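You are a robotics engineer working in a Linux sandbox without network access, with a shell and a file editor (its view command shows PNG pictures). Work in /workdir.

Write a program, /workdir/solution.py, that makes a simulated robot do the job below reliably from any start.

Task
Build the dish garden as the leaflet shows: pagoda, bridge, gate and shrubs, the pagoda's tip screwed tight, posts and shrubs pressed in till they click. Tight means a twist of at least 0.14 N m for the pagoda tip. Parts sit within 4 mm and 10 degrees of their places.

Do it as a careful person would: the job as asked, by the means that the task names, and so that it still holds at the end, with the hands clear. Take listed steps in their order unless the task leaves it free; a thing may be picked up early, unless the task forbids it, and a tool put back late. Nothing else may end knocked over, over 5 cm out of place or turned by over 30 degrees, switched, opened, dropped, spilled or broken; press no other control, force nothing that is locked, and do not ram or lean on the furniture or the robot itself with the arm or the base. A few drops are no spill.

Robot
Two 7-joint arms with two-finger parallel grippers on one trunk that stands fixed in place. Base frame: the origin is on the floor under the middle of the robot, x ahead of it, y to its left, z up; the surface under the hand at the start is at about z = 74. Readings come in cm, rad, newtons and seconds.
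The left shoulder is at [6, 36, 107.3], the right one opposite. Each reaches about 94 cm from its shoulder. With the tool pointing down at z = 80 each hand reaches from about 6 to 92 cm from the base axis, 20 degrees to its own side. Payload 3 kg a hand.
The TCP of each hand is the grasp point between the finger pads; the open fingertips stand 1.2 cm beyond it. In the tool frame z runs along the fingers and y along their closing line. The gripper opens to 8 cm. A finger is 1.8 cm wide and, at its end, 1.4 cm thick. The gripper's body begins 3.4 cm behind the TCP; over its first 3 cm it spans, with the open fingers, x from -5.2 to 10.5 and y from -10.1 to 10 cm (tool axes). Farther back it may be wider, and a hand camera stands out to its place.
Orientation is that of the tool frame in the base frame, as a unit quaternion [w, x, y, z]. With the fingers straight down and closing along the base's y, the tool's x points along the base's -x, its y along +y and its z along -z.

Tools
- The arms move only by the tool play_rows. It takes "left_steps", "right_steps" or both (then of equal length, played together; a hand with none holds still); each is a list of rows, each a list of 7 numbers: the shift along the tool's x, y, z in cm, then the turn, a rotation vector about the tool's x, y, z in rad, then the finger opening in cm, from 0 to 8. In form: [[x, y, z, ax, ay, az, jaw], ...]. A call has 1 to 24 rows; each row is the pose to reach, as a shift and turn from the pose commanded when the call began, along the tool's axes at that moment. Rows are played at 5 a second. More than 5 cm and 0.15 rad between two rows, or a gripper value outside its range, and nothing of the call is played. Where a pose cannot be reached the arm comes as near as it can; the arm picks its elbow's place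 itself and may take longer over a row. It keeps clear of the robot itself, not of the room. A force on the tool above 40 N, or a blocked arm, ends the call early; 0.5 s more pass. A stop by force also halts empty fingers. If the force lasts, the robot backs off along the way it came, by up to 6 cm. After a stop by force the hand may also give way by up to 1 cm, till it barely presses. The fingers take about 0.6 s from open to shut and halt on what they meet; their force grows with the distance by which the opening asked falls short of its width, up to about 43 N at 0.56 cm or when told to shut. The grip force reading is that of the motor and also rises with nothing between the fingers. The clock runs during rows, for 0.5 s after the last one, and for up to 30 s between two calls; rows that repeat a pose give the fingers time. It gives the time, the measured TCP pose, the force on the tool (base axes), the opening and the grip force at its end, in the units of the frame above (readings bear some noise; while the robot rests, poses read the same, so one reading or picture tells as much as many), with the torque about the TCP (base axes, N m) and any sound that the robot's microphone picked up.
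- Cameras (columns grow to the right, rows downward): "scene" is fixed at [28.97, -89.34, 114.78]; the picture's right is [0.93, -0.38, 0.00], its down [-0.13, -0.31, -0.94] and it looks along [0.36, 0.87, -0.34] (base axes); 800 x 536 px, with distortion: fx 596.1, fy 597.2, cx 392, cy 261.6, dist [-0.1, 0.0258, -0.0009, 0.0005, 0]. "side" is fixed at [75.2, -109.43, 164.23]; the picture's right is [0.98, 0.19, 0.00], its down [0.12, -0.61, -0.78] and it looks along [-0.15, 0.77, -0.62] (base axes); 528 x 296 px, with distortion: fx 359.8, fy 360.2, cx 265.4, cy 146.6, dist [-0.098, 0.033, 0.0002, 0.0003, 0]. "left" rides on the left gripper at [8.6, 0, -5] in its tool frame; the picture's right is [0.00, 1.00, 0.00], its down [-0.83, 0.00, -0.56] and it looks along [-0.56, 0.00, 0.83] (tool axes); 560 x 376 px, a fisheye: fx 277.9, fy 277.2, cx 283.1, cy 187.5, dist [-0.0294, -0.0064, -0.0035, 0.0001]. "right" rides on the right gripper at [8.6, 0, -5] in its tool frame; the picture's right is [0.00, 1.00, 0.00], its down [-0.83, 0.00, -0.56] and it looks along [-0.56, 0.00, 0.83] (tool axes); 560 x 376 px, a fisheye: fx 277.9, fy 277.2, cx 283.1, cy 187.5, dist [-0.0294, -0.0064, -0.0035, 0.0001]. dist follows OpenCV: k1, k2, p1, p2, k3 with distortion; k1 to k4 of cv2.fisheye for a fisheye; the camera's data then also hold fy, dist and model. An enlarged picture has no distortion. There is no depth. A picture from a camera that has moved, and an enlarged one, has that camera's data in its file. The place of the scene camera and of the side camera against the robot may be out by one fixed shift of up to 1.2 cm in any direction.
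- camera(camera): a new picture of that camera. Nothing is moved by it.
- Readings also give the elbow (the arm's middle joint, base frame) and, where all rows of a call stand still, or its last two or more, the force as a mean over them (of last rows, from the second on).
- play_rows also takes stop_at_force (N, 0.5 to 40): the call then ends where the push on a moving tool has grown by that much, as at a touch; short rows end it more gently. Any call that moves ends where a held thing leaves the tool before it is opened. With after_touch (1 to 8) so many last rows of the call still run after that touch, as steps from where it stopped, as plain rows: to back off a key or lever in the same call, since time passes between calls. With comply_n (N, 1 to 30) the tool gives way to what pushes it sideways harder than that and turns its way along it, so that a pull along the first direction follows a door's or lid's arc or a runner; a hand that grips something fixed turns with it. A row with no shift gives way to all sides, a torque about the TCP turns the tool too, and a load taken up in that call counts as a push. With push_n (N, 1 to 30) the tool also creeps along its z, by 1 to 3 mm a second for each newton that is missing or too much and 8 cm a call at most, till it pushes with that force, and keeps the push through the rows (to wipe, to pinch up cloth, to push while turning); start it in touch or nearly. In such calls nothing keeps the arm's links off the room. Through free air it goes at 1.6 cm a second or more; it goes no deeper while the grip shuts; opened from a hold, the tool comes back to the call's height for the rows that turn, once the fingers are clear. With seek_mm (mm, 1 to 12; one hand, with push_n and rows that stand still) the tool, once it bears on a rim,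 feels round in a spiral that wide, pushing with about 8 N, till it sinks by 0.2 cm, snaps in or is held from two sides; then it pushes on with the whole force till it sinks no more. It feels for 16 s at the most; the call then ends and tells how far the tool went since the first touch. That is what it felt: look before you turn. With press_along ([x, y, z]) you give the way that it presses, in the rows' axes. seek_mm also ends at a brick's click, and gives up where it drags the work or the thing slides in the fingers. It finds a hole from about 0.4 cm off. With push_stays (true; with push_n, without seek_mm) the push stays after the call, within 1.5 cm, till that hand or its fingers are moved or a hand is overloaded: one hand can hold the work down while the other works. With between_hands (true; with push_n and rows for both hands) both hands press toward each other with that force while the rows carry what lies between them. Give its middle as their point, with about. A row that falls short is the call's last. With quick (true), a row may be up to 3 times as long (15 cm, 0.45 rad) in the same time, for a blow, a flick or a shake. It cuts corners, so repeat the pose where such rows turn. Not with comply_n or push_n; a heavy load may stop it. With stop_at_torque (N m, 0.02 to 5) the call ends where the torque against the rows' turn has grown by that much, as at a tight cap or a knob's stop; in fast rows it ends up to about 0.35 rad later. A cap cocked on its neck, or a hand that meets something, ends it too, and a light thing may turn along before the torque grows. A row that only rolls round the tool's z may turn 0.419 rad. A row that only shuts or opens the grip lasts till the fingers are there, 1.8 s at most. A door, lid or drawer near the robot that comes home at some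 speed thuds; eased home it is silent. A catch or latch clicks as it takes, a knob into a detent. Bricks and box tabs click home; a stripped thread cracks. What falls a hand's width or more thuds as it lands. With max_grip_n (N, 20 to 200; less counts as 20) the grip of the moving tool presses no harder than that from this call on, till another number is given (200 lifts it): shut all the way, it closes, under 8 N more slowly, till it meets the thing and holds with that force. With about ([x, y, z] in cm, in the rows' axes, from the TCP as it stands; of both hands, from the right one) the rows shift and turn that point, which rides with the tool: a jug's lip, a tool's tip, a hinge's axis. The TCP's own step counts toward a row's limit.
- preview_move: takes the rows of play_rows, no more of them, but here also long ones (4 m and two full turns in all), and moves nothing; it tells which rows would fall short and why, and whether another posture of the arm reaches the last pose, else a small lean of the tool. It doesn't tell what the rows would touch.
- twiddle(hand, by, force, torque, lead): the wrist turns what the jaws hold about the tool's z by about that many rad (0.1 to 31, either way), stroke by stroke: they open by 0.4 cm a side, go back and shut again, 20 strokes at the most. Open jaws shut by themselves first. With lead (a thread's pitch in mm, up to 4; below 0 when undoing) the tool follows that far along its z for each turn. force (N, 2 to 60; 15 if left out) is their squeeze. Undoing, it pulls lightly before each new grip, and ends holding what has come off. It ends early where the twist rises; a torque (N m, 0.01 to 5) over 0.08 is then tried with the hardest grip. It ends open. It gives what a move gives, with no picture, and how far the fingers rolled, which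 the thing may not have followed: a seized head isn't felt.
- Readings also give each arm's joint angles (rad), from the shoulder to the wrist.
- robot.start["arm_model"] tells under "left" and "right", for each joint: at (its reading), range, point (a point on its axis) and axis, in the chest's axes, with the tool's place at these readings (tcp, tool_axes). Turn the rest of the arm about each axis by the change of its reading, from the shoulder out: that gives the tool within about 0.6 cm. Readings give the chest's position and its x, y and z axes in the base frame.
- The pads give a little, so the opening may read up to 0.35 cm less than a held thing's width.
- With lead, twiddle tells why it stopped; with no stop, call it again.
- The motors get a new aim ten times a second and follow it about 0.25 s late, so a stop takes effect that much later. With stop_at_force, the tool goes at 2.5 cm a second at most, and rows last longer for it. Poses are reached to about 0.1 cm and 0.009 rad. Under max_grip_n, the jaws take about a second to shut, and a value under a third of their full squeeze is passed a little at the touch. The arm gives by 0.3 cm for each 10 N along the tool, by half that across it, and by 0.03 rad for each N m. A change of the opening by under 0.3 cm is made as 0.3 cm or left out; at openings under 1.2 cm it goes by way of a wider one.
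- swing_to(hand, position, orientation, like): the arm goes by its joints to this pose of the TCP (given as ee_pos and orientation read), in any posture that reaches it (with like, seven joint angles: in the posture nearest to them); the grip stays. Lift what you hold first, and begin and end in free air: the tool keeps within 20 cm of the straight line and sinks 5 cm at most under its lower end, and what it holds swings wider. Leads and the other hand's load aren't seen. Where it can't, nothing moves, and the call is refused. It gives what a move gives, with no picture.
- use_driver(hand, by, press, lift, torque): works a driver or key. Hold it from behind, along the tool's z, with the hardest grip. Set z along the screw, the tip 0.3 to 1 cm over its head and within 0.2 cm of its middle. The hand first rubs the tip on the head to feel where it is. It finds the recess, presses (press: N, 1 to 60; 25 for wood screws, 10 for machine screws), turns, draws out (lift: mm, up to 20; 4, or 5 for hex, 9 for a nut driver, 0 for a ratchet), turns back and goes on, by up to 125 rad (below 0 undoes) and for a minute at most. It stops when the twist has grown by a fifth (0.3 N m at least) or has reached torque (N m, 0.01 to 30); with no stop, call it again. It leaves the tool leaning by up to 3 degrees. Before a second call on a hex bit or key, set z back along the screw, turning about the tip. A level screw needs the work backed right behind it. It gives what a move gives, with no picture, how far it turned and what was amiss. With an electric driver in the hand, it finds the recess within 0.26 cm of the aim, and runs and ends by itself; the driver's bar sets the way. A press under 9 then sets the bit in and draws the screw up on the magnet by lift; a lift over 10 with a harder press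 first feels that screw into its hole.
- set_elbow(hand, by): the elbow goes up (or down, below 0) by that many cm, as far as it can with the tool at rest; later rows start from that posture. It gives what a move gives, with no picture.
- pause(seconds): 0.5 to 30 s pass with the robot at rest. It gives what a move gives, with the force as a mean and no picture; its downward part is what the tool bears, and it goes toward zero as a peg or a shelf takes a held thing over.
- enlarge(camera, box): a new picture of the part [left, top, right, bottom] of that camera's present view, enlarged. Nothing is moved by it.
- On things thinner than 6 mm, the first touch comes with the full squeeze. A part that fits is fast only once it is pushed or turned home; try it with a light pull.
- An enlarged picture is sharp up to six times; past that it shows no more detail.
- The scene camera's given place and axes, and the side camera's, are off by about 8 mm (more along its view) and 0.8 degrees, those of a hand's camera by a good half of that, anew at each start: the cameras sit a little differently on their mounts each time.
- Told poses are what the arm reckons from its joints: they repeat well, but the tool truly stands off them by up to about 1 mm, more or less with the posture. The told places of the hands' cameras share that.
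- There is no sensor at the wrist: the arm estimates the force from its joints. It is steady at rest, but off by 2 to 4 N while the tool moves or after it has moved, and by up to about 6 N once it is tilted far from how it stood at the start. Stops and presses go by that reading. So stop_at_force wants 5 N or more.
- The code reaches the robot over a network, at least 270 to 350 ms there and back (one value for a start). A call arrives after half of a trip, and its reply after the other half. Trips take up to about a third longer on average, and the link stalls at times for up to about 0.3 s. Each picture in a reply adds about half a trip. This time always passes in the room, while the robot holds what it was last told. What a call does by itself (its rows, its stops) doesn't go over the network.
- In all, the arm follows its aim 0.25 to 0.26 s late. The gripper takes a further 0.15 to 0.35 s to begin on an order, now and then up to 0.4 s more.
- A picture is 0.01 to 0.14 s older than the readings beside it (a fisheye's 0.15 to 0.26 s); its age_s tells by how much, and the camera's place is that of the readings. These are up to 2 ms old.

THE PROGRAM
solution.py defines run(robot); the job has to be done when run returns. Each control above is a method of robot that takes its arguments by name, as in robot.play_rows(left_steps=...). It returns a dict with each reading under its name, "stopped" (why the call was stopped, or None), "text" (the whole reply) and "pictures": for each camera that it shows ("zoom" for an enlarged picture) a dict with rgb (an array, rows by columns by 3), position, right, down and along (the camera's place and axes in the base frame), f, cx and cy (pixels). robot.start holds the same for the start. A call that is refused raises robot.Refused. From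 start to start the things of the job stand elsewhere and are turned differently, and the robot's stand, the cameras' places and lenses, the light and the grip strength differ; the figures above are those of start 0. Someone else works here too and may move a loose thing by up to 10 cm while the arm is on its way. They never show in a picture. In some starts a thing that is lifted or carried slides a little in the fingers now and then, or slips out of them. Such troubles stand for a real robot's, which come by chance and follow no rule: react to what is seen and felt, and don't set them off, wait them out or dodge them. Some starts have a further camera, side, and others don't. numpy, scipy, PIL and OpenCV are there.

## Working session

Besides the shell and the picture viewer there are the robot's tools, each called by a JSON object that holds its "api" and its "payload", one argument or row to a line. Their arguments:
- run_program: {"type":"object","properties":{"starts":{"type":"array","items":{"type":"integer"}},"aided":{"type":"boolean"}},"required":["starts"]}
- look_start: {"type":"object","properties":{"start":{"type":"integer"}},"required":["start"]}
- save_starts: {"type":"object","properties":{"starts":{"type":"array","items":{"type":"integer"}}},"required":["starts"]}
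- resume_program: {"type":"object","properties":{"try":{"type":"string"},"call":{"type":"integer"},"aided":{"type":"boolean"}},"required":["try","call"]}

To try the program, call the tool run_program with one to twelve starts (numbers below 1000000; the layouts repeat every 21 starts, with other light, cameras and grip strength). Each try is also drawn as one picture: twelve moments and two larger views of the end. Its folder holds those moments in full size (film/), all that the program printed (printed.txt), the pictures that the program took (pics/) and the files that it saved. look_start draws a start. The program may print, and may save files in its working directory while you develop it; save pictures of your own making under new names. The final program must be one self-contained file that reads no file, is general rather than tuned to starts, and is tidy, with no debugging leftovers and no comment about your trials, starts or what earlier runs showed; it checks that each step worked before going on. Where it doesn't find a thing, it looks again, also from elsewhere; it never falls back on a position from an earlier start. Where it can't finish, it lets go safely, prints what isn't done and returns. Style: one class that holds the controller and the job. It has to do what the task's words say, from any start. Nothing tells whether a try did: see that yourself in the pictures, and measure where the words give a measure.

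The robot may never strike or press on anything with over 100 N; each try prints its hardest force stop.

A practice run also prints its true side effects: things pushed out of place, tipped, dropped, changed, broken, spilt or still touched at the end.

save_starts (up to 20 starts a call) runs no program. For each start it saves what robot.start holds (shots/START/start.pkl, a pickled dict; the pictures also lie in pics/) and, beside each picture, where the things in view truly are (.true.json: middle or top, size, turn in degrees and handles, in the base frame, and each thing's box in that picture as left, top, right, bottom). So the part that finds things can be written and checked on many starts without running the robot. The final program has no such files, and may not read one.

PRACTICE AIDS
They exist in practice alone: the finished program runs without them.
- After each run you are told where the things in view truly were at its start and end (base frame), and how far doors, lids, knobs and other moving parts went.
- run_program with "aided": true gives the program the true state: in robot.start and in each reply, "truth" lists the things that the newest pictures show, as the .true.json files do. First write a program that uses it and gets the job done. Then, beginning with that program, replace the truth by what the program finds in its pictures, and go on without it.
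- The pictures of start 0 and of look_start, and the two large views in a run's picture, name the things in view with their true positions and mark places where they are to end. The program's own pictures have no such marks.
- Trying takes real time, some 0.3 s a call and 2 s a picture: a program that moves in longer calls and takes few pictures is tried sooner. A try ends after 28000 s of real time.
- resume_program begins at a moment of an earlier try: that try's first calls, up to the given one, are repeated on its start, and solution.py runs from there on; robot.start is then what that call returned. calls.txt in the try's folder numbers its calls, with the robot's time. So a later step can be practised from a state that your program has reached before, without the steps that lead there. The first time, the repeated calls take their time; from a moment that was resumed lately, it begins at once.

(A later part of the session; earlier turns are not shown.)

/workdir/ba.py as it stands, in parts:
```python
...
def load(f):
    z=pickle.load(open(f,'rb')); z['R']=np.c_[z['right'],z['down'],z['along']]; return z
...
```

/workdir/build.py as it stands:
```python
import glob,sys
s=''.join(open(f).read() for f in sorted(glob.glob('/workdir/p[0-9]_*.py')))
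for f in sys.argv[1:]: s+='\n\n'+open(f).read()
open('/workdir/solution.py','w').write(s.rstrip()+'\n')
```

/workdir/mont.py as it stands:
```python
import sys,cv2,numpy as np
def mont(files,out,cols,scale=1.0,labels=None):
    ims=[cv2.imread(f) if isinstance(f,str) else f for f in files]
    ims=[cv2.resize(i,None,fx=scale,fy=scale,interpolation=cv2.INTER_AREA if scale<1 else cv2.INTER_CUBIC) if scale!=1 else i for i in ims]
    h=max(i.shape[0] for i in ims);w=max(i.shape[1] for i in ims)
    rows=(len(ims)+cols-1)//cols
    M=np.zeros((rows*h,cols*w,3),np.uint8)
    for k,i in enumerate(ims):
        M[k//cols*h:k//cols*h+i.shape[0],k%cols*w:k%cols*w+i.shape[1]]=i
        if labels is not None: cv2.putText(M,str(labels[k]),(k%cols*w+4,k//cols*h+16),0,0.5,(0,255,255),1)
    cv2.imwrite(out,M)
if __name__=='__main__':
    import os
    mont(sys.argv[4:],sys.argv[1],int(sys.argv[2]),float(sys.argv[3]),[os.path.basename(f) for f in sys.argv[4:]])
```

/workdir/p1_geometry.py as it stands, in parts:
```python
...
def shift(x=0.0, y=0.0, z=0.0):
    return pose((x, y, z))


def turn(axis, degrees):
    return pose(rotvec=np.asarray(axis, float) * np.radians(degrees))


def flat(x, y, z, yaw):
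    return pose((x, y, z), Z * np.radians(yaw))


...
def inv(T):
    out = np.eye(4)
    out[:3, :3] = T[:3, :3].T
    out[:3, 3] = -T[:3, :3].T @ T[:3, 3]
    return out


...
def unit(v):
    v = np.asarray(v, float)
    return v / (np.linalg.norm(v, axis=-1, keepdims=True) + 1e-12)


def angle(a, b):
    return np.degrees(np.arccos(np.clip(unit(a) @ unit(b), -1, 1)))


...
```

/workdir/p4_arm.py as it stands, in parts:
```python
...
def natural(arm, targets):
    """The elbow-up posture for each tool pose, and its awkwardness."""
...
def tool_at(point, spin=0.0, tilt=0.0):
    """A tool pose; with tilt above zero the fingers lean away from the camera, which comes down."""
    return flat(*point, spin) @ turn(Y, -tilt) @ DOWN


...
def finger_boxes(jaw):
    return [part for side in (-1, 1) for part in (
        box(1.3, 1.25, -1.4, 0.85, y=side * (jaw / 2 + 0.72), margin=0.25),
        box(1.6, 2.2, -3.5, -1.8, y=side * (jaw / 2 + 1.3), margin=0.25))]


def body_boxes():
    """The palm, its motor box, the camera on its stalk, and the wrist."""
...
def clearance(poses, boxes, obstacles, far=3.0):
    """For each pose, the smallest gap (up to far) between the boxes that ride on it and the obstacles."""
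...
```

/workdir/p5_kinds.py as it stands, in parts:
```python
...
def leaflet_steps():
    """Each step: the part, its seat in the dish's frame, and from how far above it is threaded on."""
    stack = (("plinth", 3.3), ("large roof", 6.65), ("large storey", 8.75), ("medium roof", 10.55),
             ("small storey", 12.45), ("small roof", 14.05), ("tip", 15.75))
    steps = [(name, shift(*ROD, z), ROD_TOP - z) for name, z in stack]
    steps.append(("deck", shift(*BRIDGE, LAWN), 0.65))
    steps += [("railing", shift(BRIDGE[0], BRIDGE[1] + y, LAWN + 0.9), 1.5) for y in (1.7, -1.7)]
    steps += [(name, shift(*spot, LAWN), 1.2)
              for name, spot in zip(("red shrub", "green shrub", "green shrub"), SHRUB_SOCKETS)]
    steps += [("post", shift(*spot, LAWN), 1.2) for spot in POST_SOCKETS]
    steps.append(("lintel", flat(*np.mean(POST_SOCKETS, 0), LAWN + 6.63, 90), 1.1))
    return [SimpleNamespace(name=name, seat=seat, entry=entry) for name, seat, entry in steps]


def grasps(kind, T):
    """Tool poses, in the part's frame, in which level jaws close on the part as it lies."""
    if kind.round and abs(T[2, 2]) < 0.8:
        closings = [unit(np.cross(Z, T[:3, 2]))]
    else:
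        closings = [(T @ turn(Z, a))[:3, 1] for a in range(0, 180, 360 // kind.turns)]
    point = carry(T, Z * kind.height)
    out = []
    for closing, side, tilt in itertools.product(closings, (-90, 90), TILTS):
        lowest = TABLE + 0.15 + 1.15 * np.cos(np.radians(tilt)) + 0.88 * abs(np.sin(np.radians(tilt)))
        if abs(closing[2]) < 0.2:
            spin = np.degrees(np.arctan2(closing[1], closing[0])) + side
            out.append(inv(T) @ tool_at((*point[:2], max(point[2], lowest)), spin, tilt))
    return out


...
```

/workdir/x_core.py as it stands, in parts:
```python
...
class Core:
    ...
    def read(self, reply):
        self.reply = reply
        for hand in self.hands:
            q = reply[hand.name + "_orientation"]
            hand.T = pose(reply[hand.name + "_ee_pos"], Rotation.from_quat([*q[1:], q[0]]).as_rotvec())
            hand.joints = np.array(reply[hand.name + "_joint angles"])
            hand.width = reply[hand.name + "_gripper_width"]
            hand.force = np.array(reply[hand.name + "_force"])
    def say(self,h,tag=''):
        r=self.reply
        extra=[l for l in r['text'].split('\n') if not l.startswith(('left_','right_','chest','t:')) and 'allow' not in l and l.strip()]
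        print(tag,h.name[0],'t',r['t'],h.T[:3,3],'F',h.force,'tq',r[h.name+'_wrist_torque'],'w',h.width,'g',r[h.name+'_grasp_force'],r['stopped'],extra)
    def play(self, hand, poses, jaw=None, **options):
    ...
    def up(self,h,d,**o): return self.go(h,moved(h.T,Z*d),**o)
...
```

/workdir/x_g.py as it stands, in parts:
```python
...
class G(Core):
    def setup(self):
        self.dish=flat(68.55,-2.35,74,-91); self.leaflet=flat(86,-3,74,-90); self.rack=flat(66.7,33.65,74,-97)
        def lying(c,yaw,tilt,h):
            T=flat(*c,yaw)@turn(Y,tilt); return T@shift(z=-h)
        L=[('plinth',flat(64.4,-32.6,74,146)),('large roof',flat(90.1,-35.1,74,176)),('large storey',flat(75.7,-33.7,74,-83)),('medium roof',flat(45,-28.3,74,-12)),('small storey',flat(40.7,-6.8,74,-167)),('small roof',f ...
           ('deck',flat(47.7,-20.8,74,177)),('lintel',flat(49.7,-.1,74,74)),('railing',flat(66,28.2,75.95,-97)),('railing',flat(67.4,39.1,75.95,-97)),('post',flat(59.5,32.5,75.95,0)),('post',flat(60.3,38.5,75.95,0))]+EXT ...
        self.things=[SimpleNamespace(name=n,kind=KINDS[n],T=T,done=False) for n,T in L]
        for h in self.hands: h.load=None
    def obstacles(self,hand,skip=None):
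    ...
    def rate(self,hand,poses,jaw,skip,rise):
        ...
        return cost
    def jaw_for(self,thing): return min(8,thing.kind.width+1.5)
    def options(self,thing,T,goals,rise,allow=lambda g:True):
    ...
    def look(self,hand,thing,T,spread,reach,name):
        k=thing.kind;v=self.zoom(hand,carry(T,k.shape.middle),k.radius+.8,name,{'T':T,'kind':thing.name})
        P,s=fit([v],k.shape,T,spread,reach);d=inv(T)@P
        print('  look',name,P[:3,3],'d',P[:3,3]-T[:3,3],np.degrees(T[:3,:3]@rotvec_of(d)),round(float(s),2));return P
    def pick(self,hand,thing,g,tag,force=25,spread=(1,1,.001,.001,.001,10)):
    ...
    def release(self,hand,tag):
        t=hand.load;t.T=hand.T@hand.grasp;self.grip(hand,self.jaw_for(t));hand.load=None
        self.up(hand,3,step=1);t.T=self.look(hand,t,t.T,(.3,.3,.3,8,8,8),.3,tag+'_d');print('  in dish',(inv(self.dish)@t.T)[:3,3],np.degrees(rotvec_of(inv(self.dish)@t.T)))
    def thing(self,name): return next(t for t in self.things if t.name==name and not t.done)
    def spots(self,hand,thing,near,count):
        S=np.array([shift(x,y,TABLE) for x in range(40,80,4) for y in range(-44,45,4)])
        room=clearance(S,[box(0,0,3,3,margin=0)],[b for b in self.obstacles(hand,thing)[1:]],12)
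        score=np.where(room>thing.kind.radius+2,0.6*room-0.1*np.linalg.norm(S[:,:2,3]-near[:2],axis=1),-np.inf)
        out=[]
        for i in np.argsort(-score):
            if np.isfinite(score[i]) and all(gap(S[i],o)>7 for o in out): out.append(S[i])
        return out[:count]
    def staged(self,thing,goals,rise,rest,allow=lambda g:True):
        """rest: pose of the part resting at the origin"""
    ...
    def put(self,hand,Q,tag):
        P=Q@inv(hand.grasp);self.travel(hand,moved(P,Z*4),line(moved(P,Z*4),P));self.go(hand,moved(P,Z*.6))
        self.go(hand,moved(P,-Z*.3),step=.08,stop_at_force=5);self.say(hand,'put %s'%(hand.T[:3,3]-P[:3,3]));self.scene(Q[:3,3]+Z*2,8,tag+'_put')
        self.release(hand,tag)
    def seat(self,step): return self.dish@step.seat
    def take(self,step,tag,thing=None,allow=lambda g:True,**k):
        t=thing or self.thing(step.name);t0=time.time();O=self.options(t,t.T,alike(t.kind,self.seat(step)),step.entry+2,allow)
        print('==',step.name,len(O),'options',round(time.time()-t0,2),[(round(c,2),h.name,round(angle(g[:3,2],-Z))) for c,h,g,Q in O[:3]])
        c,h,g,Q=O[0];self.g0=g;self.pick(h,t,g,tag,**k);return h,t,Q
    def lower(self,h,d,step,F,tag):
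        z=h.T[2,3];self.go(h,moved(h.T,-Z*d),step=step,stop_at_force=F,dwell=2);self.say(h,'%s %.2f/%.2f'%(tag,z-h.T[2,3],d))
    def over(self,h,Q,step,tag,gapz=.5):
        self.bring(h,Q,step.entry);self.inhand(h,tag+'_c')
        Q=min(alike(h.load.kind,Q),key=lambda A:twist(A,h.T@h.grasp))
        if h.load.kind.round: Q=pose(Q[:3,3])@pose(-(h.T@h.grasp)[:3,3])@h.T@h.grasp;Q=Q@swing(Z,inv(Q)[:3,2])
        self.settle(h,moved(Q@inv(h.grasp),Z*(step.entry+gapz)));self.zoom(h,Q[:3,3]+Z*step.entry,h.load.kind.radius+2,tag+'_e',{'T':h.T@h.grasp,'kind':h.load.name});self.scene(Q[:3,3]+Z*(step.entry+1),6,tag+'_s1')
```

```bash
cd /workdir; cat runs/012_start0/printed.txt | cut -c1-220
```

```text
== medium roof 3 options 0.1 [(np.float64(1.74), 'right', 48), (np.float64(2.05), 'right', 42), (np.float64(2.4), 'right', 53)]
  travel left z 104.0 1 2 [-0.009 -0.62  -0.108  2.742 -0.073  1.019 -0.056] dq 0.0
  swing right [ 45.    -28.3    80.573]
swung [0.468] [-0.01   0.002  0.009 -0.002  0.002  0.005 -0.005] r t 140.2 [ 44.97 -28.32 104.  ] F [1.6 0.5 2.6] tq [-0.05, 0.06, 0.01] w 6.2 g 0.1 None []
  look p3_a [ 44.97  -28.377  74.   ] d [-0.03  -0.077  0.   ] [-0.     0.     0.131] 0.89
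down [-0.01  -0.003 -0.053] r t 146.9 [ 44.96 -28.38  75.52] F [-0.1 -0.7  2.1] tq [-0.04, -0.05, 0.01] w 6.2 g 0.1 None []
grip r t 149.1 [ 44.99 -28.35  75.54] F [ 0.1 -0.5  1.7] tq [0.02, -0.01, 0.1] w 4.62 g 25.1 None []
lift r t 151.9 [ 44.92 -28.38  80.58] F [ 0.8 -0.4  0. ] tq [0.04, -0.07, -0.01] w 4.62 g 24.9 None []
  look p3_b [ 44.945 -28.342  79.068] d [0.045 0.065 0.028] [ 0.067 -0.094  0.168] 0.9
  travel right z 93.9 1 43 [ 0.532  1.005  0.047  0.916 -0.719  1.719 -0.915] dq 0.0
  look p3_c [ 72.446 -10.9    92.485] d [ 0.011 -0.027  0.047] [-0.182 -0.092 -0.096] 0.96
  settle 0 [-0.008 -0.023  0.015]
MISS 0.33 r t 178.4 [ 72.42 -10.84  86.06] F [0.2 0.5 1.1] tq [-0.11, -0.08, -0.05] w 4.62 g 25.2 stopped in row 5 (right hand): the force on the tool changed by as much as was asked; the commanded pose now lies on the r
seat 6.84/7.17 r t 178.4 [ 72.42 -10.84  86.06] F [0.2 0.5 1.1] tq [-0.11, -0.08, -0.05] w 4.62 g 25.2 stopped in row 5 (right hand): the force on the tool changed by as much as was asked; the commanded pose now lies on 
seat z 10.594744534052243
grip r t 180.0 [ 72.42 -10.85  86.07] F [0.2 0.4 1. ] tq [-0.11, -0.08, -0.06] w 6.23 g 0.1 None []
  look p3_d [ 72.384 -10.95   84.607] d [-0.033 -0.045  0.012] [0.068 0.152 0.239] 0.94
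  in dish [ 8.532  3.983 10.607] [  0.025  -0.066 -89.769]
== small storey 25 options 0.17 [(np.float64(0.49), 'right', 42), (np.float64(0.55), 'right', 28), (np.float64(0.6), 'right', 48)]
  travel right z 98.1 1 16 [ 0.661  0.485  0.229  2.183 -0.74   1.138 -0.36 ] dq 0.0
  look p4_a [40.643 -6.787 74.   ] d [-0.057  0.013 -0.   ] [-0.    -0.    -0.162] 0.19
down [0.037 0.007 0.027] r t 191.4 [40.68 -6.78 75.62] F [-0.2  0.2  0.4] tq [-0.16, -0.15, -0.03] w 3.88 g 0.2 None []
grip r t 194.0 [40.69 -6.78 75.62] F [-0.3  0.4  0.6] tq [-0.09, -0.12, -0.05] w 0.0 g 33.0 None []
lift r t 196.3 [40.6  -6.81 80.63] F [-0.7 -0.4  0.1] tq [-0.08, -0.13, -0.08] w 0.0 g 33.2 None []
  look p4_b [40.55  -6.815 79.01 ] d [0. 0. 0.] [0. 0. 0.] 0.0
  travel right z 94.0 1 13 [ 0.497  0.946  0.066  0.991 -0.656  1.649 -0.901] dq 0.01
  look p4_c [ 72.358 -10.876  92.54 ] d [0. 0. 0.] [0. 0. 0.] 0.0
  settle 3 [0.072 0.022 0.05 ]
MISS 4.56 r t 210.0 [ 72.51 -10.9   92.38] F [-1.   1.4  1.2] tq [-0.28, 0.04, -0.02] w 0.0 g 32.8 stopped in row 8 (right hand): the force on the tool changed by as much as was asked; the commanded pose now lies on the 
seat 0.71/5.27 r t 210.0 [ 72.51 -10.9   92.38] F [-1.   1.4  1.2] tq [-0.28, 0.04, -0.02] w 0.0 g 32.8 stopped in row 8 (right hand): the force on the tool changed by as much as was asked; the commanded pose now lies on
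seat z 16.76011726613191
grip r t 211.6 [ 72.51 -10.9   92.38] F [-0.8  1.6  0.4] tq [-0.28, 0.04, -0.02] w 3.81 g 0.1 None []
  look p4_d [ 72.785 -11.284  91.398] d [ 0.326 -0.391  0.638] [-9.564 -5.92   5.519] 0.52
  in dish [ 8.859  4.39  17.398] [ 11.866  -2.66  -84.052]
== small roof 12 options 0.11 [(np.float64(1.11), 'right', 42), (np.float64(1.18), 'right', 48), (np.float64(1.21), 'right', 42)]
  travel right z 99.3 1 23 [-0.014  1.152 -0.105  0.922 -0.141  1.766 -0.33 ] dq 0.0
  look p5_a [ 69.001 -45.329  74.   ] d [ 0.001 -0.029  0.   ] [-0.    -0.     0.197] 0.87
down [ 0.049 -0.001 -0.013] r t 225.0 [ 69.05 -45.33  75.58] F [0.6 0.6 2.1] tq [-0.06, 0.03, 0.03] w 5.12 g 0.1 None []
grip r t 227.0 [ 69.02 -45.34  75.59] F [0.7 1.  0.8] tq [-0.07, 0.06, -0.07] w 3.53 g 25.3 None []
lift r t 229.3 [ 69.02 -45.39  80.57] F [ 0.6 -0.4 -0.3] tq [0.03, 0.19, -0.1] w 3.53 g 24.9 None []
  look p5_b [ 68.932 -45.414  79.079] d [-0.069 -0.034  0.099] [ 0.046 -0.146  0.052] 0.92
  travel right z 93.9 1 21 [ 0.506  0.941  0.056  1.005 -0.654  1.641 -0.897] dq 0.01
  look p5_c [ 72.262 -10.86   92.493] d [0.042 0.018 0.033] [-0.362 -0.51  -0.475] 0.92
  settle 3 [-0.023 -0.03  -0.058]
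seat 3.70/3.67 r t 249.4 [ 72.37 -10.87  89.12] F [-0.5  0.7  1.4] tq [-0.08, -0.12, 0.0] w 3.53 g 24.3 None []
seat z 13.661458084146798
grip r t 250.8 [ 72.38 -10.87  89.13] F [-0.5  0.7  1.5] tq [-0.09, -0.15, -0.04] w 5.12 g 0.1 None []
  look p5_d [ 72.155 -10.884  87.711] d [-0.239  0.043  0.049] [3.919 7.542 0.088] 0.73
  in dish [ 8.47   3.754 13.711] [-7.743  4.245  0.249]
staged inf 0.5955665111541748
Traceback (most recent call last):
  File "solution.py", line 886, in run
    _,h,g,R=c.staged(t,alike(t.kind,c.seat(s)),3,np.eye(4),vertical)
    ^^^^^^^
ValueError: not enough values to unpack (expected 4, got 1)
```

```bash
cd /workdir; sed -i "s/l.strip()\]/l.strip() and 'stopped in row' not in l]/; s/r\['stopped'\],extra/(r['stopped'] or '')[:60],extra/" x_core.py; grep -n . runs/012_start0/calls.txt | sed -n '96,112p' | tr '\n' ';'; cat > x_b.py <<'E'
def run(robot):
    c=G(robot);c.setup();S=leaflet_steps()
    for s in S[:4]: t=c.thing(s.name);t.T=c.seat(s);t.done=True
    c.thing('small storey').T=flat(48.2,-10.6,74,-165);c.up(c.right,8)
    for i in (4,5):
        s=S[i];tag='p%d'%i;h,t,Q=c.take(s,tag);c.over(h,Q,s,tag)
        c.lower(h,s.entry+.5+.3,.15,5,'seat');print('seat z',(inv(c.dish)@h.T@h.grasp)[2,3]);c.release(h,tag);t.done=True
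    s=S[6];t=c.thing('tip');vertical=lambda g:angle(g[:3,2],-Z)<1
    ups=[A@turn(Z,a) for A in c.spots(c.right,t,np.array([55,-20]),3) for a in range(0,360,30)]
    _,h,g,R=c.staged(t,ups,5,shift(z=1.1)@turn(Y,90))
    print(h.name,g,R);c.pick(h,t,g,'tip0');c.put(h,R,'tip0')
    ups=[A@turn(Z,a) for A in c.spots(c.right,t,t.T[:3,3],3) for a in range(0,360,30)]
    O=c.options(t,t.T,ups,5);print([(round(x,2),h.name,round(angle((t.T@g)[:3,2],-Z))) for x,h,g,Q in O]);_,h,g,R=O[0]
    c.pick(h,t,g,'tip1');c.put(h,R,'tip1')
    t.T=c.look(h,t,flat(*t.T[:2,3],74,0),(1,1,.001,.001,.001,.001),.5,'tip_up')
    h,t,Q=c.take(s,'tip2',allow=vertical,spread=(1,1,.001,.001,.001,.001));c.over(h,Q,s,'tip2')
    c.lower(h,1.0,.06,5,'touch');print('tip z',(inv(c.dish)@h.T@h.grasp)[2,3])
E
python3 build.py x_const.py x_core.py x_g.py x_b.py
```

```text
96:96 165.1 s play_rows;97:97 165.4 s enlarge;98:98 165.8 s enlarge;99:99 171.2 s play_rows;100:100 176.5 s play_rows;101:101 178.4 s play_rows;102:102 180.0 s play_rows;103:103 181.7 s play_rows;104:104 182.0 s enlarge;105:105 186.8 s play_rows;106:106 187.1 s enlarge;107:107 188.5 s play_rows;108:108 191.4 s play_rows;109:109 194.0 s play_rows;110:110 194.3 s enlarge;111:111 196.3 s play_rows;112:112 196.6 s enlarge;
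```

{"api": "resume_program", "payload": {
  "try": "012_start0",
  "call": 106
}}

```text
start 0: the program crashed; ended at 267 s after 47 calls; force stops 0; side effects: none; picture: runs/013_start0/film.png
truly, at the start (base frame, cm): garden dish middle [68.6, -2.3, 82.4], turned -91.0 degrees; pagoda plinth middle [64.4, -32.6, 75.7], turned 146.0 degrees; large roof middle [90.1, -35.1, 75.0], turned 176.0 degrees; large storey middle [75.7, -33.7, 74.9], turned -83.0 degrees; medium roof middle [45.0, -28.3, 74.9], turned -12.0 degrees; small storey middle [40.7, -6.8, 74.8], turned -167.0 degrees; small roof middle [69.0, -45.3, 74.8], turned -165.0 degrees; bridge railing middle [67.4, 39.1, 78.0], turned -97.0 degrees; bridge railing middle [66.0, 28.2, 78.0], turned -97.0 degrees; bridge deck middle [47.7, -20.8, 75.2], turned 177.0 degrees; gate lintel middle [49.7, -0.1, 74.7], turned 164.0 degrees; pagoda tip middle [72.2, -23.3, 75.1], turned 1.0 degrees; gate post middle [60.3, 38.5, 79.2], turned 83.0 degrees; gate post middle [59.5, 32.5, 79.2], turned 83.0 degrees; green shrub middle [90.1, 25.0, 75.9], turned 106.0 degrees; red shrub middle [56.6, 41.1, 76.3], turned -148.0 degrees
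truly, at the end (base frame, cm): garden dish middle [68.6, -2.3, 82.4], turned -91.0 degrees; pagoda plinth middle [72.5, -10.9, 78.9], turned 89.0 degrees; large roof middle [72.4, -10.9, 81.6], turned 179.0 degrees; large storey middle [72.4, -10.9, 83.6], turned -91.0 degrees; medium roof middle [72.4, -10.9, 85.4], turned 179.0 degrees; small storey middle [72.4, -10.9, 87.2], turned -91.0 degrees; small roof middle [72.5, -10.9, 88.8], turned 179.0 degrees; bridge railing middle [67.4, 39.1, 78.0], turned -97.0 degrees; bridge railing middle [66.0, 28.2, 78.0], turned -97.0 degrees; bridge deck middle [47.7, -20.8, 75.2], turned 177.0 degrees; gate lintel middle [49.7, -0.1, 74.7], turned 164.0 degrees; pagoda tip middle [72.2, -23.3, 75.1], turned 1.0 degrees; gate post middle [60.3, 38.5, 79.2], turned 83.0 degrees; gate post middle [59.5, 32.5, 79.2], turned 83.0 degrees; green shrub middle [90.1, 25.0, 75.9], turned 106.0 degrees; red shrub middle [56.6, 41.1, 76.3], turned -148.0 degrees
 1.4 -0.8  3.1] tq [-0.02, 0.09, -0.2] w 2.26 g 26.3 stopped in row 13 (right hand): the force on the tool change []
seat 4.92/5.27 r t 225.4 [ 72.38 -10.83  88.02] F [ 1.4 -0.8  3.1] tq [-0.02, 0.09, -0.2] w 2.26 g 26.3 stopped in row 13 (right hand): the force on the tool change []
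seat z 12.546522381867957
grip r t 226.8 [ 72.38 -10.83  88.02] F [0.8 0.2 3.1] tq [-0.01, 0.1, -0.2] w 3.84 g 0.1  []
  look p4_d [ 72.328 -10.861  86.514] d [-0.033  0.05  -0.033] [ 0.435  0.065 -0.061] 0.97
  in dish [ 8.444  3.926 12.514] [-0.047  0.319 -0.131]
== small roof 30 options 0.15 [(np.float64(0.08), 'right', 15), (np.float64(0.11), 'right', 15), (np.float64(0.11), 'right', 15)]
  travel right z 80.5 0.25 25 [-0.091  0.75  -0.038  1.63  -0.082  1.    -0.335] dq 0.01
  look p5_a [ 68.913 -45.337  74.   ] d [-0.087 -0.037  0.   ] [ 0.   -0.    0.26] 0.89
down [-0.023  0.067 -0.009] r t 240.5 [ 68.89 -45.27  75.48] F [1.2 0.  2.9] tq [0.06, 0.03, -0.04] w 5.05 g 0.0  []
grip r t 242.7 [ 68.89 -45.26  75.49] F [1.2 0.  3. ] tq [0.07, 0.02, -0.03] w 3.53 g 25.8  []
lift r t 244.9 [ 68.86 -45.27  80.48] F [-0.2  0.5  0.1] tq [-0.05, 0.13, 0.01] w 3.53 g 24.7  []
  look p5_b [ 68.928 -45.285  79.045] d [0.045 0.061 0.055] [-0.215  0.167 -0.008] 0.92
  travel right z 93.9 1 13 [0.283 0.813 0.084 1.15  0.037 1.419 0.351] dq 0.0
  look p5_c [ 72.378 -10.937  92.483] d [ 0.001  0.022 -0.012] [0.115 0.122 0.034] 0.95
  settle 3 [ 0.04  -0.032  0.003]
MISS 0.32 r t 263.8 [ 72.38 -10.91  89.52] F [0.2 0.5 1.6] tq [-0.11, -0.01, 0.05] w 3.53 g 24.5 stopped in row 5 (right hand): the force on the tool changed []
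seat 3.35/3.67 r t 263.8 [ 72.38 -10.91  89.52] F [0.2 0.5 1.6] tq [-0.11, -0.01, 0.05] w 3.53 g 24.5 stopped in row 5 (right hand): the force on the tool changed []
seat z 14.073176491443288
grip r t 265.2 [ 72.38 -10.91  89.51] F [0.1 0.7 1.4] tq [-0.12, -0.03, 0.05] w 5.12 g 0.0  []
  look p5_d [ 72.412 -10.921  88.081] d [-0.038  0.005  0.008] [ 0.127  0.022 -0.199] 0.9
  in dish [ 8.503  4.011 14.081] [  0.075  -0.115 -90.34 ]
staged inf 0.4924747943878174
Traceback (most recent call last):
  File "solution.py", line 888, in run
    _,h,g,R=c.staged(t,ups,5,shift(z=1.1)@turn(Y,90))
    ^^^^^^^
ValueError: not enough values to unpack (expected 4, got 1)
```

```bash
cd /workdir; cat runs/013_start0/printed.txt | cut -c1-200 | head -40
```

```text
== small storey 18 options 0.11 [(np.float64(0.53), 'right', 28), (np.float64(0.66), 'right', 15), (np.float64(0.66), 'right', 15)]
  travel right z 80.6 1 19 [0.374 0.527 0.134 2.042 0.056 1.051 0.206] dq 0.01
  look p4_a [ 48.184 -10.595  74.   ] d [-0.016  0.005  0.   ] [-0.     0.    -0.304] 1.0
down [0.006 0.035 0.011] r t 199.1 [ 48.19 -10.56  75.59] F [ 0.2 -0.1  2.3] tq [0.03, 0.02, 0.02] w 3.88 g 0.1  []
grip r t 201.3 [ 48.19 -10.56  75.6 ] F [0.1 0.  2.2] tq [0.02, 0.02, 0.03] w 2.26 g 25.4  []
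lift r t 204.1 [ 48.17 -10.62  80.61] F [ 0.2  1.2 -0.9] tq [0.05, 0.23, -0.04] w 2.26 g 25.0  []
  look p4_b [ 48.121 -10.629  79.088] d [-0.04   0.026  0.078] [-0.058 -0.145  0.082] 1.0
  travel right z 93.9 1 19 [ 0.38   0.806  0.143  1.199 -0.532  1.426 -0.901] dq 0.0
  look p4_c [ 72.409 -10.973  92.477] d [-0.018 -0.035  0.048] [-0.265  0.194  0.03 ] 0.99
  settle 3 [-0.041  0.061  0.046]
MISS 0.35 r t 225.4 [ 72.38 -10.83  88.02] F [ 1.4 -0.8  3.1] tq [-0.02, 0.09, -0.2] w 2.26 g 26.3 stopped in row 13 (right hand): the force on the tool change []
seat 4.92/5.27 r t 225.4 [ 72.38 -10.83  88.02] F [ 1.4 -0.8  3.1] tq [-0.02, 0.09, -0.2] w 2.26 g 26.3 stopped in row 13 (right hand): the force on the tool change []
seat z 12.546522381867957
grip r t 226.8 [ 72.38 -10.83  88.02] F [0.8 0.2 3.1] tq [-0.01, 0.1, -0.2] w 3.84 g 0.1  []
  look p4_d [ 72.328 -10.861  86.514] d [-0.033  0.05  -0.033] [ 0.435  0.065 -0.061] 0.97
  in dish [ 8.444  3.926 12.514] [-0.047  0.319 -0.131]
== small roof 30 options 0.15 [(np.float64(0.08), 'right', 15), (np.float64(0.11), 'right', 15), (np.float64(0.11), 'right', 15)]
  travel right z 80.5 0.25 25 [-0.091  0.75  -0.038  1.63  -0.082  1.    -0.335] dq 0.01
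  look p5_a [ 68.913 -45.337  74.   ] d [-0.087 -0.037  0.   ] [ 0.   -0.    0.26] 0.89
down [-0.023  0.067 -0.009] r t 240.5 [ 68.89 -45.27  75.48] F [1.2 0.  2.9] tq [0.06, 0.03, -0.04] w 5.05 g 0.0  []
grip r t 242.7 [ 68.89 -45.26  75.49] F [1.2 0.  3. ] tq [0.07, 0.02, -0.03] w 3.53 g 25.8  []
lift r t 244.9 [ 68.86 -45.27  80.48] F [-0.2  0.5  0.1] tq [-0.05, 0.13, 0.01] w 3.53 g 24.7  []
  look p5_b [ 68.928 -45.285  79.045] d [0.045 0.061 0.055] [-0.215  0.167 -0.008] 0.92
  travel right z 93.9 1 13 [0.283 0.813 0.084 1.15  0.037 1.419 0.351] dq 0.0
  look p5_c [ 72.378 -10.937  92.483] d [ 0.001  0.022 -0.012] [0.115 0.122 0.034] 0.95
  settle 3 [ 0.04  -0.032  0.003]
MISS 0.32 r t 263.8 [ 72.38 -10.91  89.52] F [0.2 0.5 1.6] tq [-0.11, -0.01, 0.05] w 3.53 g 24.5 stopped in row 5 (right hand): the force on the tool changed []
seat 3.35/3.67 r t 263.8 [ 72.38 -10.91  89.52] F [0.2 0.5 1.6] tq [-0.11, -0.01, 0.05] w 3.53 g 24.5 stopped in row 5 (right hand): the force on the tool changed []
seat z 14.073176491443288
grip r t 265.2 [ 72.38 -10.91  89.51] F [0.1 0.7 1.4] tq [-0.12, -0.03, 0.05] w 5.12 g 0.0  []
  look p5_d [ 72.412 -10.921  88.081] d [-0.038  0.005  0.008] [ 0.127  0.022 -0.199] 0.9
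  in dish [ 8.503  4.011 14.081] [  0.075  -0.115 -90.34 ]
staged inf 0.4924747943878174
Traceback (most recent call last):
  File "solution.py", line 888, in run
    _,h,g,R=c.staged(t,ups,5,shift(z=1.1)@turn(Y,90))
```

```bash
cd /workdir; sed -i 's/("large roof", 6.65), ("large storey", 8.75), ("medium roof", 10.55)/("large roof", 6.7), ("large storey", 8.8), ("medium roof", 10.6)/; s/("small storey", 12.45), ("small roof", 14.05), ("tip", 15.75)/("small storey", 12.5), ("small roof", 14.1), ("tip", 15.8)/' p5_kinds.py; cat > t2.py <<'E'
from dev import *
for f in ('x_const.py','x_core.py','x_g.py'): exec(open(f).read())
st=pickle.load(open('shots/0/start.pkl','rb'))
class Rb:
    start=st
    def camera(s,camera): return st
c=G(Rb());c.setup();S=leaflet_steps();c.left.T=tool_at((40,40,104));c.right.T=tool_at((40,-40,104))
for s in S[:6]: t=c.thing(s.name);t.T=c.seat(s);t.done=True
t=c.thing('tip')
sp=c.spots(c.right,t,np.array([55,-20]),3);print([A[:3,3] for A in sp])
R=flat(60,-30,74,0)@shift(z=1.1)@turn(Y,90)
ups=[A@turn(Z,a) for A in sp for a in range(0,360,30)]
for g in grasps(t.kind,R):
    P=ups[0]@g;obs=c.obstacles(c.right,t)
    print(round(angle((R@g)[:3,2],-Z)),round(angle(g[:3,2],-Z)),g[:3,3],clearance([R@g,P],body_boxes(),obs),clearance([R@g,P],finger_boxes(3.7),obs),c.rate(c.right,[Q@g for Q in ups],3.7,t,5).min(),c.rate(c.right,[flat(60,-30,74,a)@shift(z=1.1)@turn(Y,90)@g for a in range(0,360,30)],3.7,t,5).round(1))
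E
python3 t2.py
```

```text
[array([ 64., -32.,  74.]), array([ 56., -36.,  74.]), array([ 48., -36.,  74.])]
0 90 [-0.2   0.    1.45] [ 2.536 -3.55 ] [0.2 0.4] inf [0.3 0.3 0.3 0.3 0.3 0.3 0.3 1.4 inf 0.3 0.3 0.3]
15 105 [-0.389  0.     1.45 ] [ 2.528 -5.   ] [ 0.249 -0.25 ] inf [0.9 1.1 1.1 0.3 0.  0.  0.  0.6 inf inf 0.8 1.2]
15 75 [-0.389  0.     1.45 ] [ 2.435 -1.5  ] [0.249 0.352] inf [0.  0.  0.  0.1 0.8 1.4 1.  inf 1.4 0.2 0.  0. ]
28 118 [-0.479  0.     1.45 ] [ 2.234 -5.   ] [ 0.273 -0.25 ] inf [2.3 2.1 2.2 0.2 0.1 0.  0.  0.4 inf inf 2.2 2.1]
28 62 [-0.479  0.     1.45 ] [ 2.291 -1.038] [0.273 0.227] inf [0.  0.  0.1 0.2 1.2 1.7 2.8 4.1 2.4 0.2 0.1 0. ]
37 127 [-0.498  0.     1.45 ] [ 0.56 -5.  ] [ 0.278 -0.25 ] inf [inf 5.2 3.4 0.8 0.6 0.5 0.4 0.8 inf inf inf inf]
42 48 [-0.493  0.     1.45 ] [ 1.753 -0.2  ] [0.277 0.148] inf [0.  0.8 inf 0.3 1.5 4.2 inf inf 2.  0.4 0.1 0. ]
48 42 [-0.473  0.     1.45 ] [ 0.956 -0.2  ] [0.272 0.133] inf [0.  inf inf 0.8 inf inf inf inf 2.5 0.5 0.2 0.1]
53 37 [-0.445  0.     1.45 ] [0.282 0.412] [0.264 0.13 ] 0.5880664533894304 [0.7 inf inf inf inf inf inf inf 3.7 1.2 0.9 0.8]
0 90 [-0.2   0.    1.45] [ 2.536 -3.55 ] [0.2 0.4] inf [0.3 1.3 inf 0.3 0.3 0.3 0.3 0.3 0.3 0.3 0.3 0.3]
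15 75 [-0.389  0.     1.45 ] [ 2.435 -0.51 ] [0.249 0.352] inf [0.  0.6 inf inf 0.8 1.4 1.  1.3 1.2 0.2 0.  0. ]
15 105 [-0.389  0.     1.45 ] [ 2.528 -5.   ] [ 0.249 -0.261] inf [0.9 inf 1.6 0.3 0.  0.  0.  0.  0.  0.1 0.8 1.2]
28 62 [-0.479  0.     1.45 ] [ 2.234 -0.312] [0.273 0.227] inf [0.  0.4 inf inf inf inf 2.8 2.7 2.3 0.2 0.1 0. ]
28 118 [-0.479  0.     1.45 ] [ 2.408 -5.   ] [ 0.273 -0.261] inf [2.3 3.6 2.4 0.2 0.1 0.  0.  0.  0.1 0.2 1.4 1.6]
37 53 [-0.498  0.     1.45 ] [0.56  0.187] [0.278 0.169] 0.8132850477279043 [0.4 0.8 inf inf inf inf inf inf 2.9 0.8 0.6 0.5]
42 132 [-0.493  0.     1.45 ] [ 1.753 -5.   ] [ 0.277 -0.25 ] inf [inf inf 2.4 0.4 0.2 0.  0.  0.  0.1 0.3 1.3 3.5]
48 138 [-0.473  0.     1.45 ] [ 0.956 -5.   ] [ 0.272 -0.261] inf [inf inf 2.3 0.5 0.2 0.1 0.  0.1 inf 0.4 0.9 4.5]
53 143 [-0.445  0.     1.45 ] [ 0.282 -5.   ] [ 0.264 -0.261] inf [inf inf 3.3 1.2 0.9 0.8 0.7 0.7 inf 1.  1.6 6.1]
```

```bash
cd /workdir; cat >> p5_kinds.py <<'E'
def unrolled(kind, T):
    """For a round part that lies on its side, the like pose whose y axis is level."""
    if not kind.round or abs(T[2, 2]) > 0.8:
        return T
    return flat(*T[:3, 3], np.degrees(np.arctan2(T[1, 2], T[0, 2]))) @ turn(Y, angle(Z, T[:3, 2]))


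E
sed -i 's/self.things=\[SimpleNamespace(name=n,kind=KINDS\[n\],T=T,/self.things=[SimpleNamespace(name=n,kind=KINDS[n],T=unrolled(KINDS[n],T),/; s/T=self.look(hand,thing,thing.T,spread,.5,tag+._a.);thing.T=T/T=unrolled(thing.kind,self.look(hand,thing,thing.T,spread,.5,tag+"_a"));thing.T=T/; s/.3,tag+._d.);print/.3,tag+"_d");t.T=unrolled(t.kind,t.T);print/' x_g.py; tail -4 runs/013_start0/calls.txt; cat > x_b.py <<'E'
def run(robot):
    c=G(robot);c.setup();S=leaflet_steps()
    for s in S[:6]: t=c.thing(s.name);t.T=c.seat(s);t.done=True
    s=S[6];t=c.thing('tip');vertical=lambda g:angle(g[:3,2],-Z)<1
    UP=shift(z=1.1*np.sin(.26))@turn(Y,15)
    ups=[A@turn(Z,a)@UP for A in c.spots(c.right,t,np.array([55,-20]),3) for a in range(0,360,30)]
    O=c.options(t,t.T,ups,5)
    if not O:
        _,h,g,R=c.staged(t,ups,5,shift(z=1.1)@turn(Y,90))
        print(h.name,g,R);c.pick(h,t,g,'tip0');c.put(h,R,'tip0')
        ups=[A@turn(Z,a)@UP for A in c.spots(c.right,t,t.T[:3,3],3) for a in range(0,360,30)]
        O=c.options(t,t.T,ups,5)
    print([(round(x,2),h.name,round(angle((t.T@g)[:3,2],-Z))) for x,h,g,Q in O]);_,h,g,R=O[0]
    c.pick(h,t,g,'tip1');c.put(h,R,'tip1')
    t.T=c.look(h,t,flat(*(R@shift(1.1)@inv(UP)@shift(-1.1))[:2,3],74,0),(1,1,.001,.001,.001,.001),.5,'tip_up')
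    h,t,Q=c.take(s,'tip2',allow=vertical,spread=(1,1,.001,.001,.001,.001));c.over(h,Q,s,'tip2')
    c.lower(h,1.0,.06,5,'touch');print('tip z',(inv(c.dish)@h.T@h.grasp)[2,3])
E
python3 build.py x_const.py x_core.py x_g.py x_b.py
```

```text
150 263.8 s play_rows
151 265.2 s play_rows
152 266.8 s play_rows
153 267.1 s enlarge
```

{"api": "resume_program", "payload": {
  "try": "013_start0",
  "call": 153
}}

```text
start 0: the program crashed; ended at 268 s after 2 calls; force stops 0; side effects: none; picture: runs/014_start0/film.png
truly, at the start (base frame, cm): garden dish middle [68.6, -2.3, 82.4], turned -91.0 degrees; pagoda plinth middle [64.4, -32.6, 75.7], turned 146.0 degrees; large roof middle [90.1, -35.1, 75.0], turned 176.0 degrees; large storey middle [75.7, -33.7, 74.9], turned -83.0 degrees; medium roof middle [45.0, -28.3, 74.9], turned -12.0 degrees; small storey middle [40.7, -6.8, 74.8], turned -167.0 degrees; small roof middle [69.0, -45.3, 74.8], turned -165.0 degrees; bridge railing middle [67.4, 39.1, 78.0], turned -97.0 degrees; bridge railing middle [66.0, 28.2, 78.0], turned -97.0 degrees; bridge deck middle [47.7, -20.8, 75.2], turned 177.0 degrees; gate lintel middle [49.7, -0.1, 74.7], turned 164.0 degrees; pagoda tip middle [72.2, -23.3, 75.1], turned 1.0 degrees; gate post middle [60.3, 38.5, 79.2], turned 83.0 degrees; gate post middle [59.5, 32.5, 79.2], turned 83.0 degrees; green shrub middle [90.1, 25.0, 75.9], turned 106.0 degrees; red shrub middle [56.6, 41.1, 76.3], turned -148.0 degrees
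truly, at the end (base frame, cm): garden dish middle [68.6, -2.3, 82.4], turned -91.0 degrees; pagoda plinth middle [72.5, -10.9, 78.9], turned 89.0 degrees; large roof middle [72.4, -10.9, 81.6], turned 179.0 degrees; large storey middle [72.4, -10.9, 83.6], turned -91.0 degrees; medium roof middle [72.4, -10.9, 85.4], turned 179.0 degrees; small storey middle [72.4, -10.9, 87.2], turned -91.0 degrees; small roof middle [72.5, -10.9, 88.8], turned 179.0 degrees; bridge railing middle [67.4, 39.1, 78.0], turned -97.0 degrees; bridge railing middle [66.0, 28.2, 78.0], turned -97.0 degrees; bridge deck middle [47.7, -20.8, 75.2], turned 177.0 degrees; gate lintel middle [49.7, -0.1, 74.7], turned 164.0 degrees; pagoda tip middle [72.2, -23.3, 75.1], turned 1.0 degrees; gate post middle [60.3, 38.5, 79.2], turned 83.0 degrees; gate post middle [59.5, 32.5, 79.2], turned 83.0 degrees; green shrub middle [90.1, 25.0, 75.9], turned 106.0 degrees; red shrub middle [56.6, 41.1, 76.3], turned -148.0 degrees
staged inf 1.0457732677459717
Traceback (most recent call last):
  File "solution.py", line 894, in run
    _,h,g,R=c.staged(t,ups,5,shift(z=1.1)@turn(Y,90))
    ^^^^^^^
ValueError: not enough values to unpack (expected 4, got 1)
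```

```bash
cd /workdir; cat runs/014_start0/printed.txt | cut -c1-200 | head -30; tail -3 runs/014_start0/calls.txt
```

```text
staged inf 1.0457732677459717
Traceback (most recent call last):
  File "solution.py", line 894, in run
    _,h,g,R=c.staged(t,ups,5,shift(z=1.1)@turn(Y,90))
    ^^^^^^^
ValueError: not enough values to unpack (expected 4, got 1)
153 267.1 s enlarge
154 267.6 s camera
155 268.0 s camera
```

```bash
cd /workdir; cat > t2.py <<'E'
from dev import *
for f in ('x_const.py','x_core.py','x_g.py'): exec(open(f).read())
st=pickle.load(open('shots/0/start.pkl','rb'))
class Rb:
    start=st
    def camera(s,camera): return st
c=G(Rb());c.setup();S=leaflet_steps();c.left.T=tool_at((40,40,104));c.right.T=tool_at((72,-11,92))
for s in S[:6]: t=c.thing(s.name);t.T=c.seat(s);t.done=True
t=c.thing('tip');print(t.T)
for g in grasps(t.kind,t.T):
    P=t.T@g;obs=c.obstacles(c.right,t)
    print(round(angle((P)[:3,2],-Z)),round(angle(g[:3,2],-Z)),g[:3,3],clearance([P],body_boxes(),obs),clearance([P],finger_boxes(3.7),obs),c.rate(c.right,[P],3.7,t,5),natural(c.right.arm,[P])[1])
E
python3 t2.py
```

```text
[[  0.007  -0.017   1.     70.455]
 [  0.      1.      0.017 -23.341]
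 [ -1.      0.      0.007  75.101]
 [  0.      0.      0.      1.   ]]
0 90 [-0.19   0.     1.451] [-0.7] [0.2] [inf] [0.]
15 105 [-0.378  0.     1.453] [-1.006] [0.249] [inf] [0.542]
15 75 [-0.378  0.     1.453] [-1.311] [0.249] [inf] [0.001]
28 118 [-0.468  0.     1.453] [-0.966] [0.273] [inf] [1.18]
28 62 [-0.468  0.     1.453] [-1.311] [0.273] [inf] [0.001]
37 127 [-0.488  0.     1.453] [-0.934] [0.278] [inf] [2.739]
42 48 [-0.483  0.     1.453] [-1.311] [0.277] [inf] [inf]
48 42 [-0.463  0.     1.453] [-1.155] [0.272] [inf] [inf]
53 37 [-0.434  0.     1.453] [-2.691] [0.264] [inf] [inf]
0 90 [-0.19   0.     1.451] [-0.7] [0.2] [inf] [0.]
15 75 [-0.378  0.     1.453] [-1.311] [0.249] [inf] [0.001]
15 105 [-0.378  0.     1.453] [-1.006] [0.249] [inf] [0.542]
28 62 [-0.468  0.     1.453] [-1.311] [0.273] [inf] [0.001]
28 118 [-0.468  0.     1.453] [-0.966] [0.273] [inf] [1.18]
37 53 [-0.488  0.     1.453] [-1.311] [0.278] [inf] [inf]
42 132 [-0.483  0.     1.453] [-0.713] [0.277] [inf] [3.969]
48 138 [-0.463  0.     1.453] [-1.155] [0.272] [inf] [inf]
53 143 [-0.434  0.     1.453] [-1.546] [0.264] [inf] [inf]
```

```bash
cd /workdir; python3 - <<'E'
s=open('p5_kinds.py').read()
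s=s.replace("closings = [unit(np.cross(Z, T[:3, 2]))]","closings = [unit(np.cross(Z, T[:3, 2]))] + ([T[:3, 2]] if kind.turns == 12 else [])")
open('p5_kinds.py','w').write(s)
s=open('x_g.py').read()
s=s.replace("def jaw_for(self,thing): return min(8,thing.kind.width+1.5)","def jaw_for(self,thing): return min(8,thing.kind.width+1.5) if thing.name!='tip' else 5.4")
open('x_g.py','w').write(s)
E
python3 build.py x_const.py x_core.py x_g.py x_b.py
```

```text
(no output)
```

{"api": "resume_program", "payload": {
  "try": "013_start0",
  "call": 153
}}

```text
start 0: the program ran to its end; ended at 361 s after 54 calls; force stops 0; side effects: garden tip is still touched; picture: runs/015_start0/film.png
truly, at the start (base frame, cm): garden dish middle [68.6, -2.3, 82.4], turned -91.0 degrees; pagoda plinth middle [64.4, -32.6, 75.7], turned 146.0 degrees; large roof middle [90.1, -35.1, 75.0], turned 176.0 degrees; large storey middle [75.7, -33.7, 74.9], turned -83.0 degrees; medium roof middle [45.0, -28.3, 74.9], turned -12.0 degrees; small storey middle [40.7, -6.8, 74.8], turned -167.0 degrees; small roof middle [69.0, -45.3, 74.8], turned -165.0 degrees; bridge railing middle [67.4, 39.1, 78.0], turned -97.0 degrees; bridge railing middle [66.0, 28.2, 78.0], turned -97.0 degrees; bridge deck middle [47.7, -20.8, 75.2], turned 177.0 degrees; gate lintel middle [49.7, -0.1, 74.7], turned 164.0 degrees; pagoda tip middle [72.2, -23.3, 75.1], turned 1.0 degrees; gate post middle [60.3, 38.5, 79.2], turned 83.0 degrees; gate post middle [59.5, 32.5, 79.2], turned 83.0 degrees; green shrub middle [90.1, 25.0, 75.9], turned 106.0 degrees; red shrub middle [56.6, 41.1, 76.3], turned -148.0 degrees
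truly, at the end (base frame, cm): garden dish middle [68.6, -2.3, 82.4], turned -91.0 degrees; pagoda plinth middle [72.5, -10.9, 78.9], turned 89.0 degrees; large roof middle [72.4, -10.9, 81.6], turned 179.0 degrees; large storey middle [72.4, -10.9, 83.6], turned -91.0 degrees; medium roof middle [72.4, -10.9, 85.4], turned 179.0 degrees; small storey middle [72.4, -10.9, 87.2], turned -91.0 degrees; small roof middle [72.5, -10.9, 88.8], turned 179.0 degrees; bridge railing middle [67.4, 39.1, 78.0], turned -97.0 degrees; bridge railing middle [66.0, 28.2, 78.0], turned -97.0 degrees; bridge deck middle [47.7, -20.8, 75.2], turned 177.0 degrees; gate lintel middle [49.7, -0.1, 74.7], turned 164.0 degrees; pagoda tip middle [72.5, -11.0, 92.1], turned -55.0 degrees; gate post middle [60.3, 38.5, 79.2], turned 83.0 degrees; gate post middle [59.5, 32.5, 79.2], turned 83.0 degrees; green shrub middle [90.1, 25.0, 75.9], turned 106.0 degrees; red shrub middle [56.6, 41.1, 76.3], turned -148.0 degrees
.063]
[(np.float64(0.28), 'right', 42), (np.float64(0.34), 'right', 48), (np.float64(0.35), 'right', 28), (np.float64(0.74), 'right', 37)]
  travel right z 78.8 1 21 [-0.185  1.059 -0.002  1.094  0.36   1.641  0.45 ] dq 0.01
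  look tip1_a [ 68.586 -39.435  75.099] d [0.059 0.009 0.   ] [-0.    -0.    -0.421] 0.99
down [ 0.009 -0.031  0.047] r t 305.2 [ 69.66 -40.45  75.64] F [0.5 0.5 2.9] tq [-0.15, -0.04, 0.09] w 5.36 g 0.0  []
grip r t 307.8 [ 69.67 -40.45  75.66] F [0.6 0.3 2.8] tq [-0.13, -0.02, 0.09] w 1.98 g 23.8  []
lift r t 310.1 [ 69.68 -40.45  80.6 ] F [0.6 0.7 0. ] tq [-0.02, 0.11, -0.01] w 1.98 g 23.8  []
  look tip1_b [ 68.651 -39.504  79.708] d [ 0.054 -0.071 -0.332] [-1.043 -2.224  0.095] 0.95
  travel right z 79.9 1 34 [-0.344  1.021  0.571  1.314 -0.419  1.473 -2.847] dq 0.02
MISS 0.40 r t 323.5 [ 68.47 -32.    75.98] F [1.6 0.9 1.1] tq [-0.03, 0.18, 0.05] w 1.98 g 24.1 stopped in row 11 (right hand): the force on the tool change []
put [0.036 0.014 0.097] r t 323.5 [ 68.47 -32.    75.98] F [1.6 0.9 1.1] tq [-0.03, 0.18, 0.05] w 1.98 g 24.1 stopped in row 11 (right hand): the force on the tool change []
grip r t 325.6 [ 68.47 -32.01  75.97] F [1.2 0.7 1. ] tq [-0.03, 0.17, 0.06] w 5.39 g 0.0  []
  look tip1_d [ 68.697 -32.006  74.375] d [ 0.658 -0.02  -0.004] [ -0.855 -17.269  -0.772] 0.66
  in dish [29.649  0.664  0.375] [ 25.889  24.817 -87.042]
  look tip_up [ 68.279 -31.987  74.   ] d [0.242 0.013 0.   ] [ 0. -0. -0.] 0.84
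== tip 10 options 0.1 [(np.float64(0.0), 'right', 0), (np.float64(0.0), 'right', 0), (np.float64(0.0), 'right', 0)]
  travel right z 79.0 0.5 29 [-0.021  0.621  0.087  1.92  -0.098  0.604 -0.391] dq 0.01
  look tip2_a [ 68.521 -31.969  74.   ] d [0.242 0.017 0.   ] [0. 0. 0.] 0.95
down [ 0.019 -0.011 -0.03 ] r t 340.6 [ 68.54 -31.98  75.42] F [ 0.3 -0.7  2.2] tq [0.02, 0.05, 0.0] w 5.39 g 0.0  []
grip r t 343.2 [ 68.53 -31.97  75.42] F [ 0.2 -0.9  2.3] tq [0.04, 0.04, 0.0] w 2.11 g 24.9  []
lift r t 345.5 [ 68.47 -31.97  80.43] F [-0.2 -1.3 -0.9] tq [0.2, 0.04, -0.09] w 2.11 g 25.1  []
  look tip2_b [ 68.447 -31.999  79.027] d [-0.014 -0.032  0.017] [-0.424  0.309 -1.659] 0.93
  travel right z 93.8 1 10 [ 0.283  0.627  0.098  1.518 -0.066  0.984  0.382] dq 0.01
  look tip2_c [ 72.384 -10.84   92.331] d [-0.011 -0.026  0.045] [-0.021 -0.144 -0.465] 0.93
  settle 3 [ 0.052 -0.039 -0.019]
touch 1.00/1.00 r t 360.9 [ 72.49 -10.93  91.76] F [ 0.6 -0.8  1.3] tq [0.12, 0.07, 0.04] w 2.08 g 24.3  []
tip z 16.401406495080522
```

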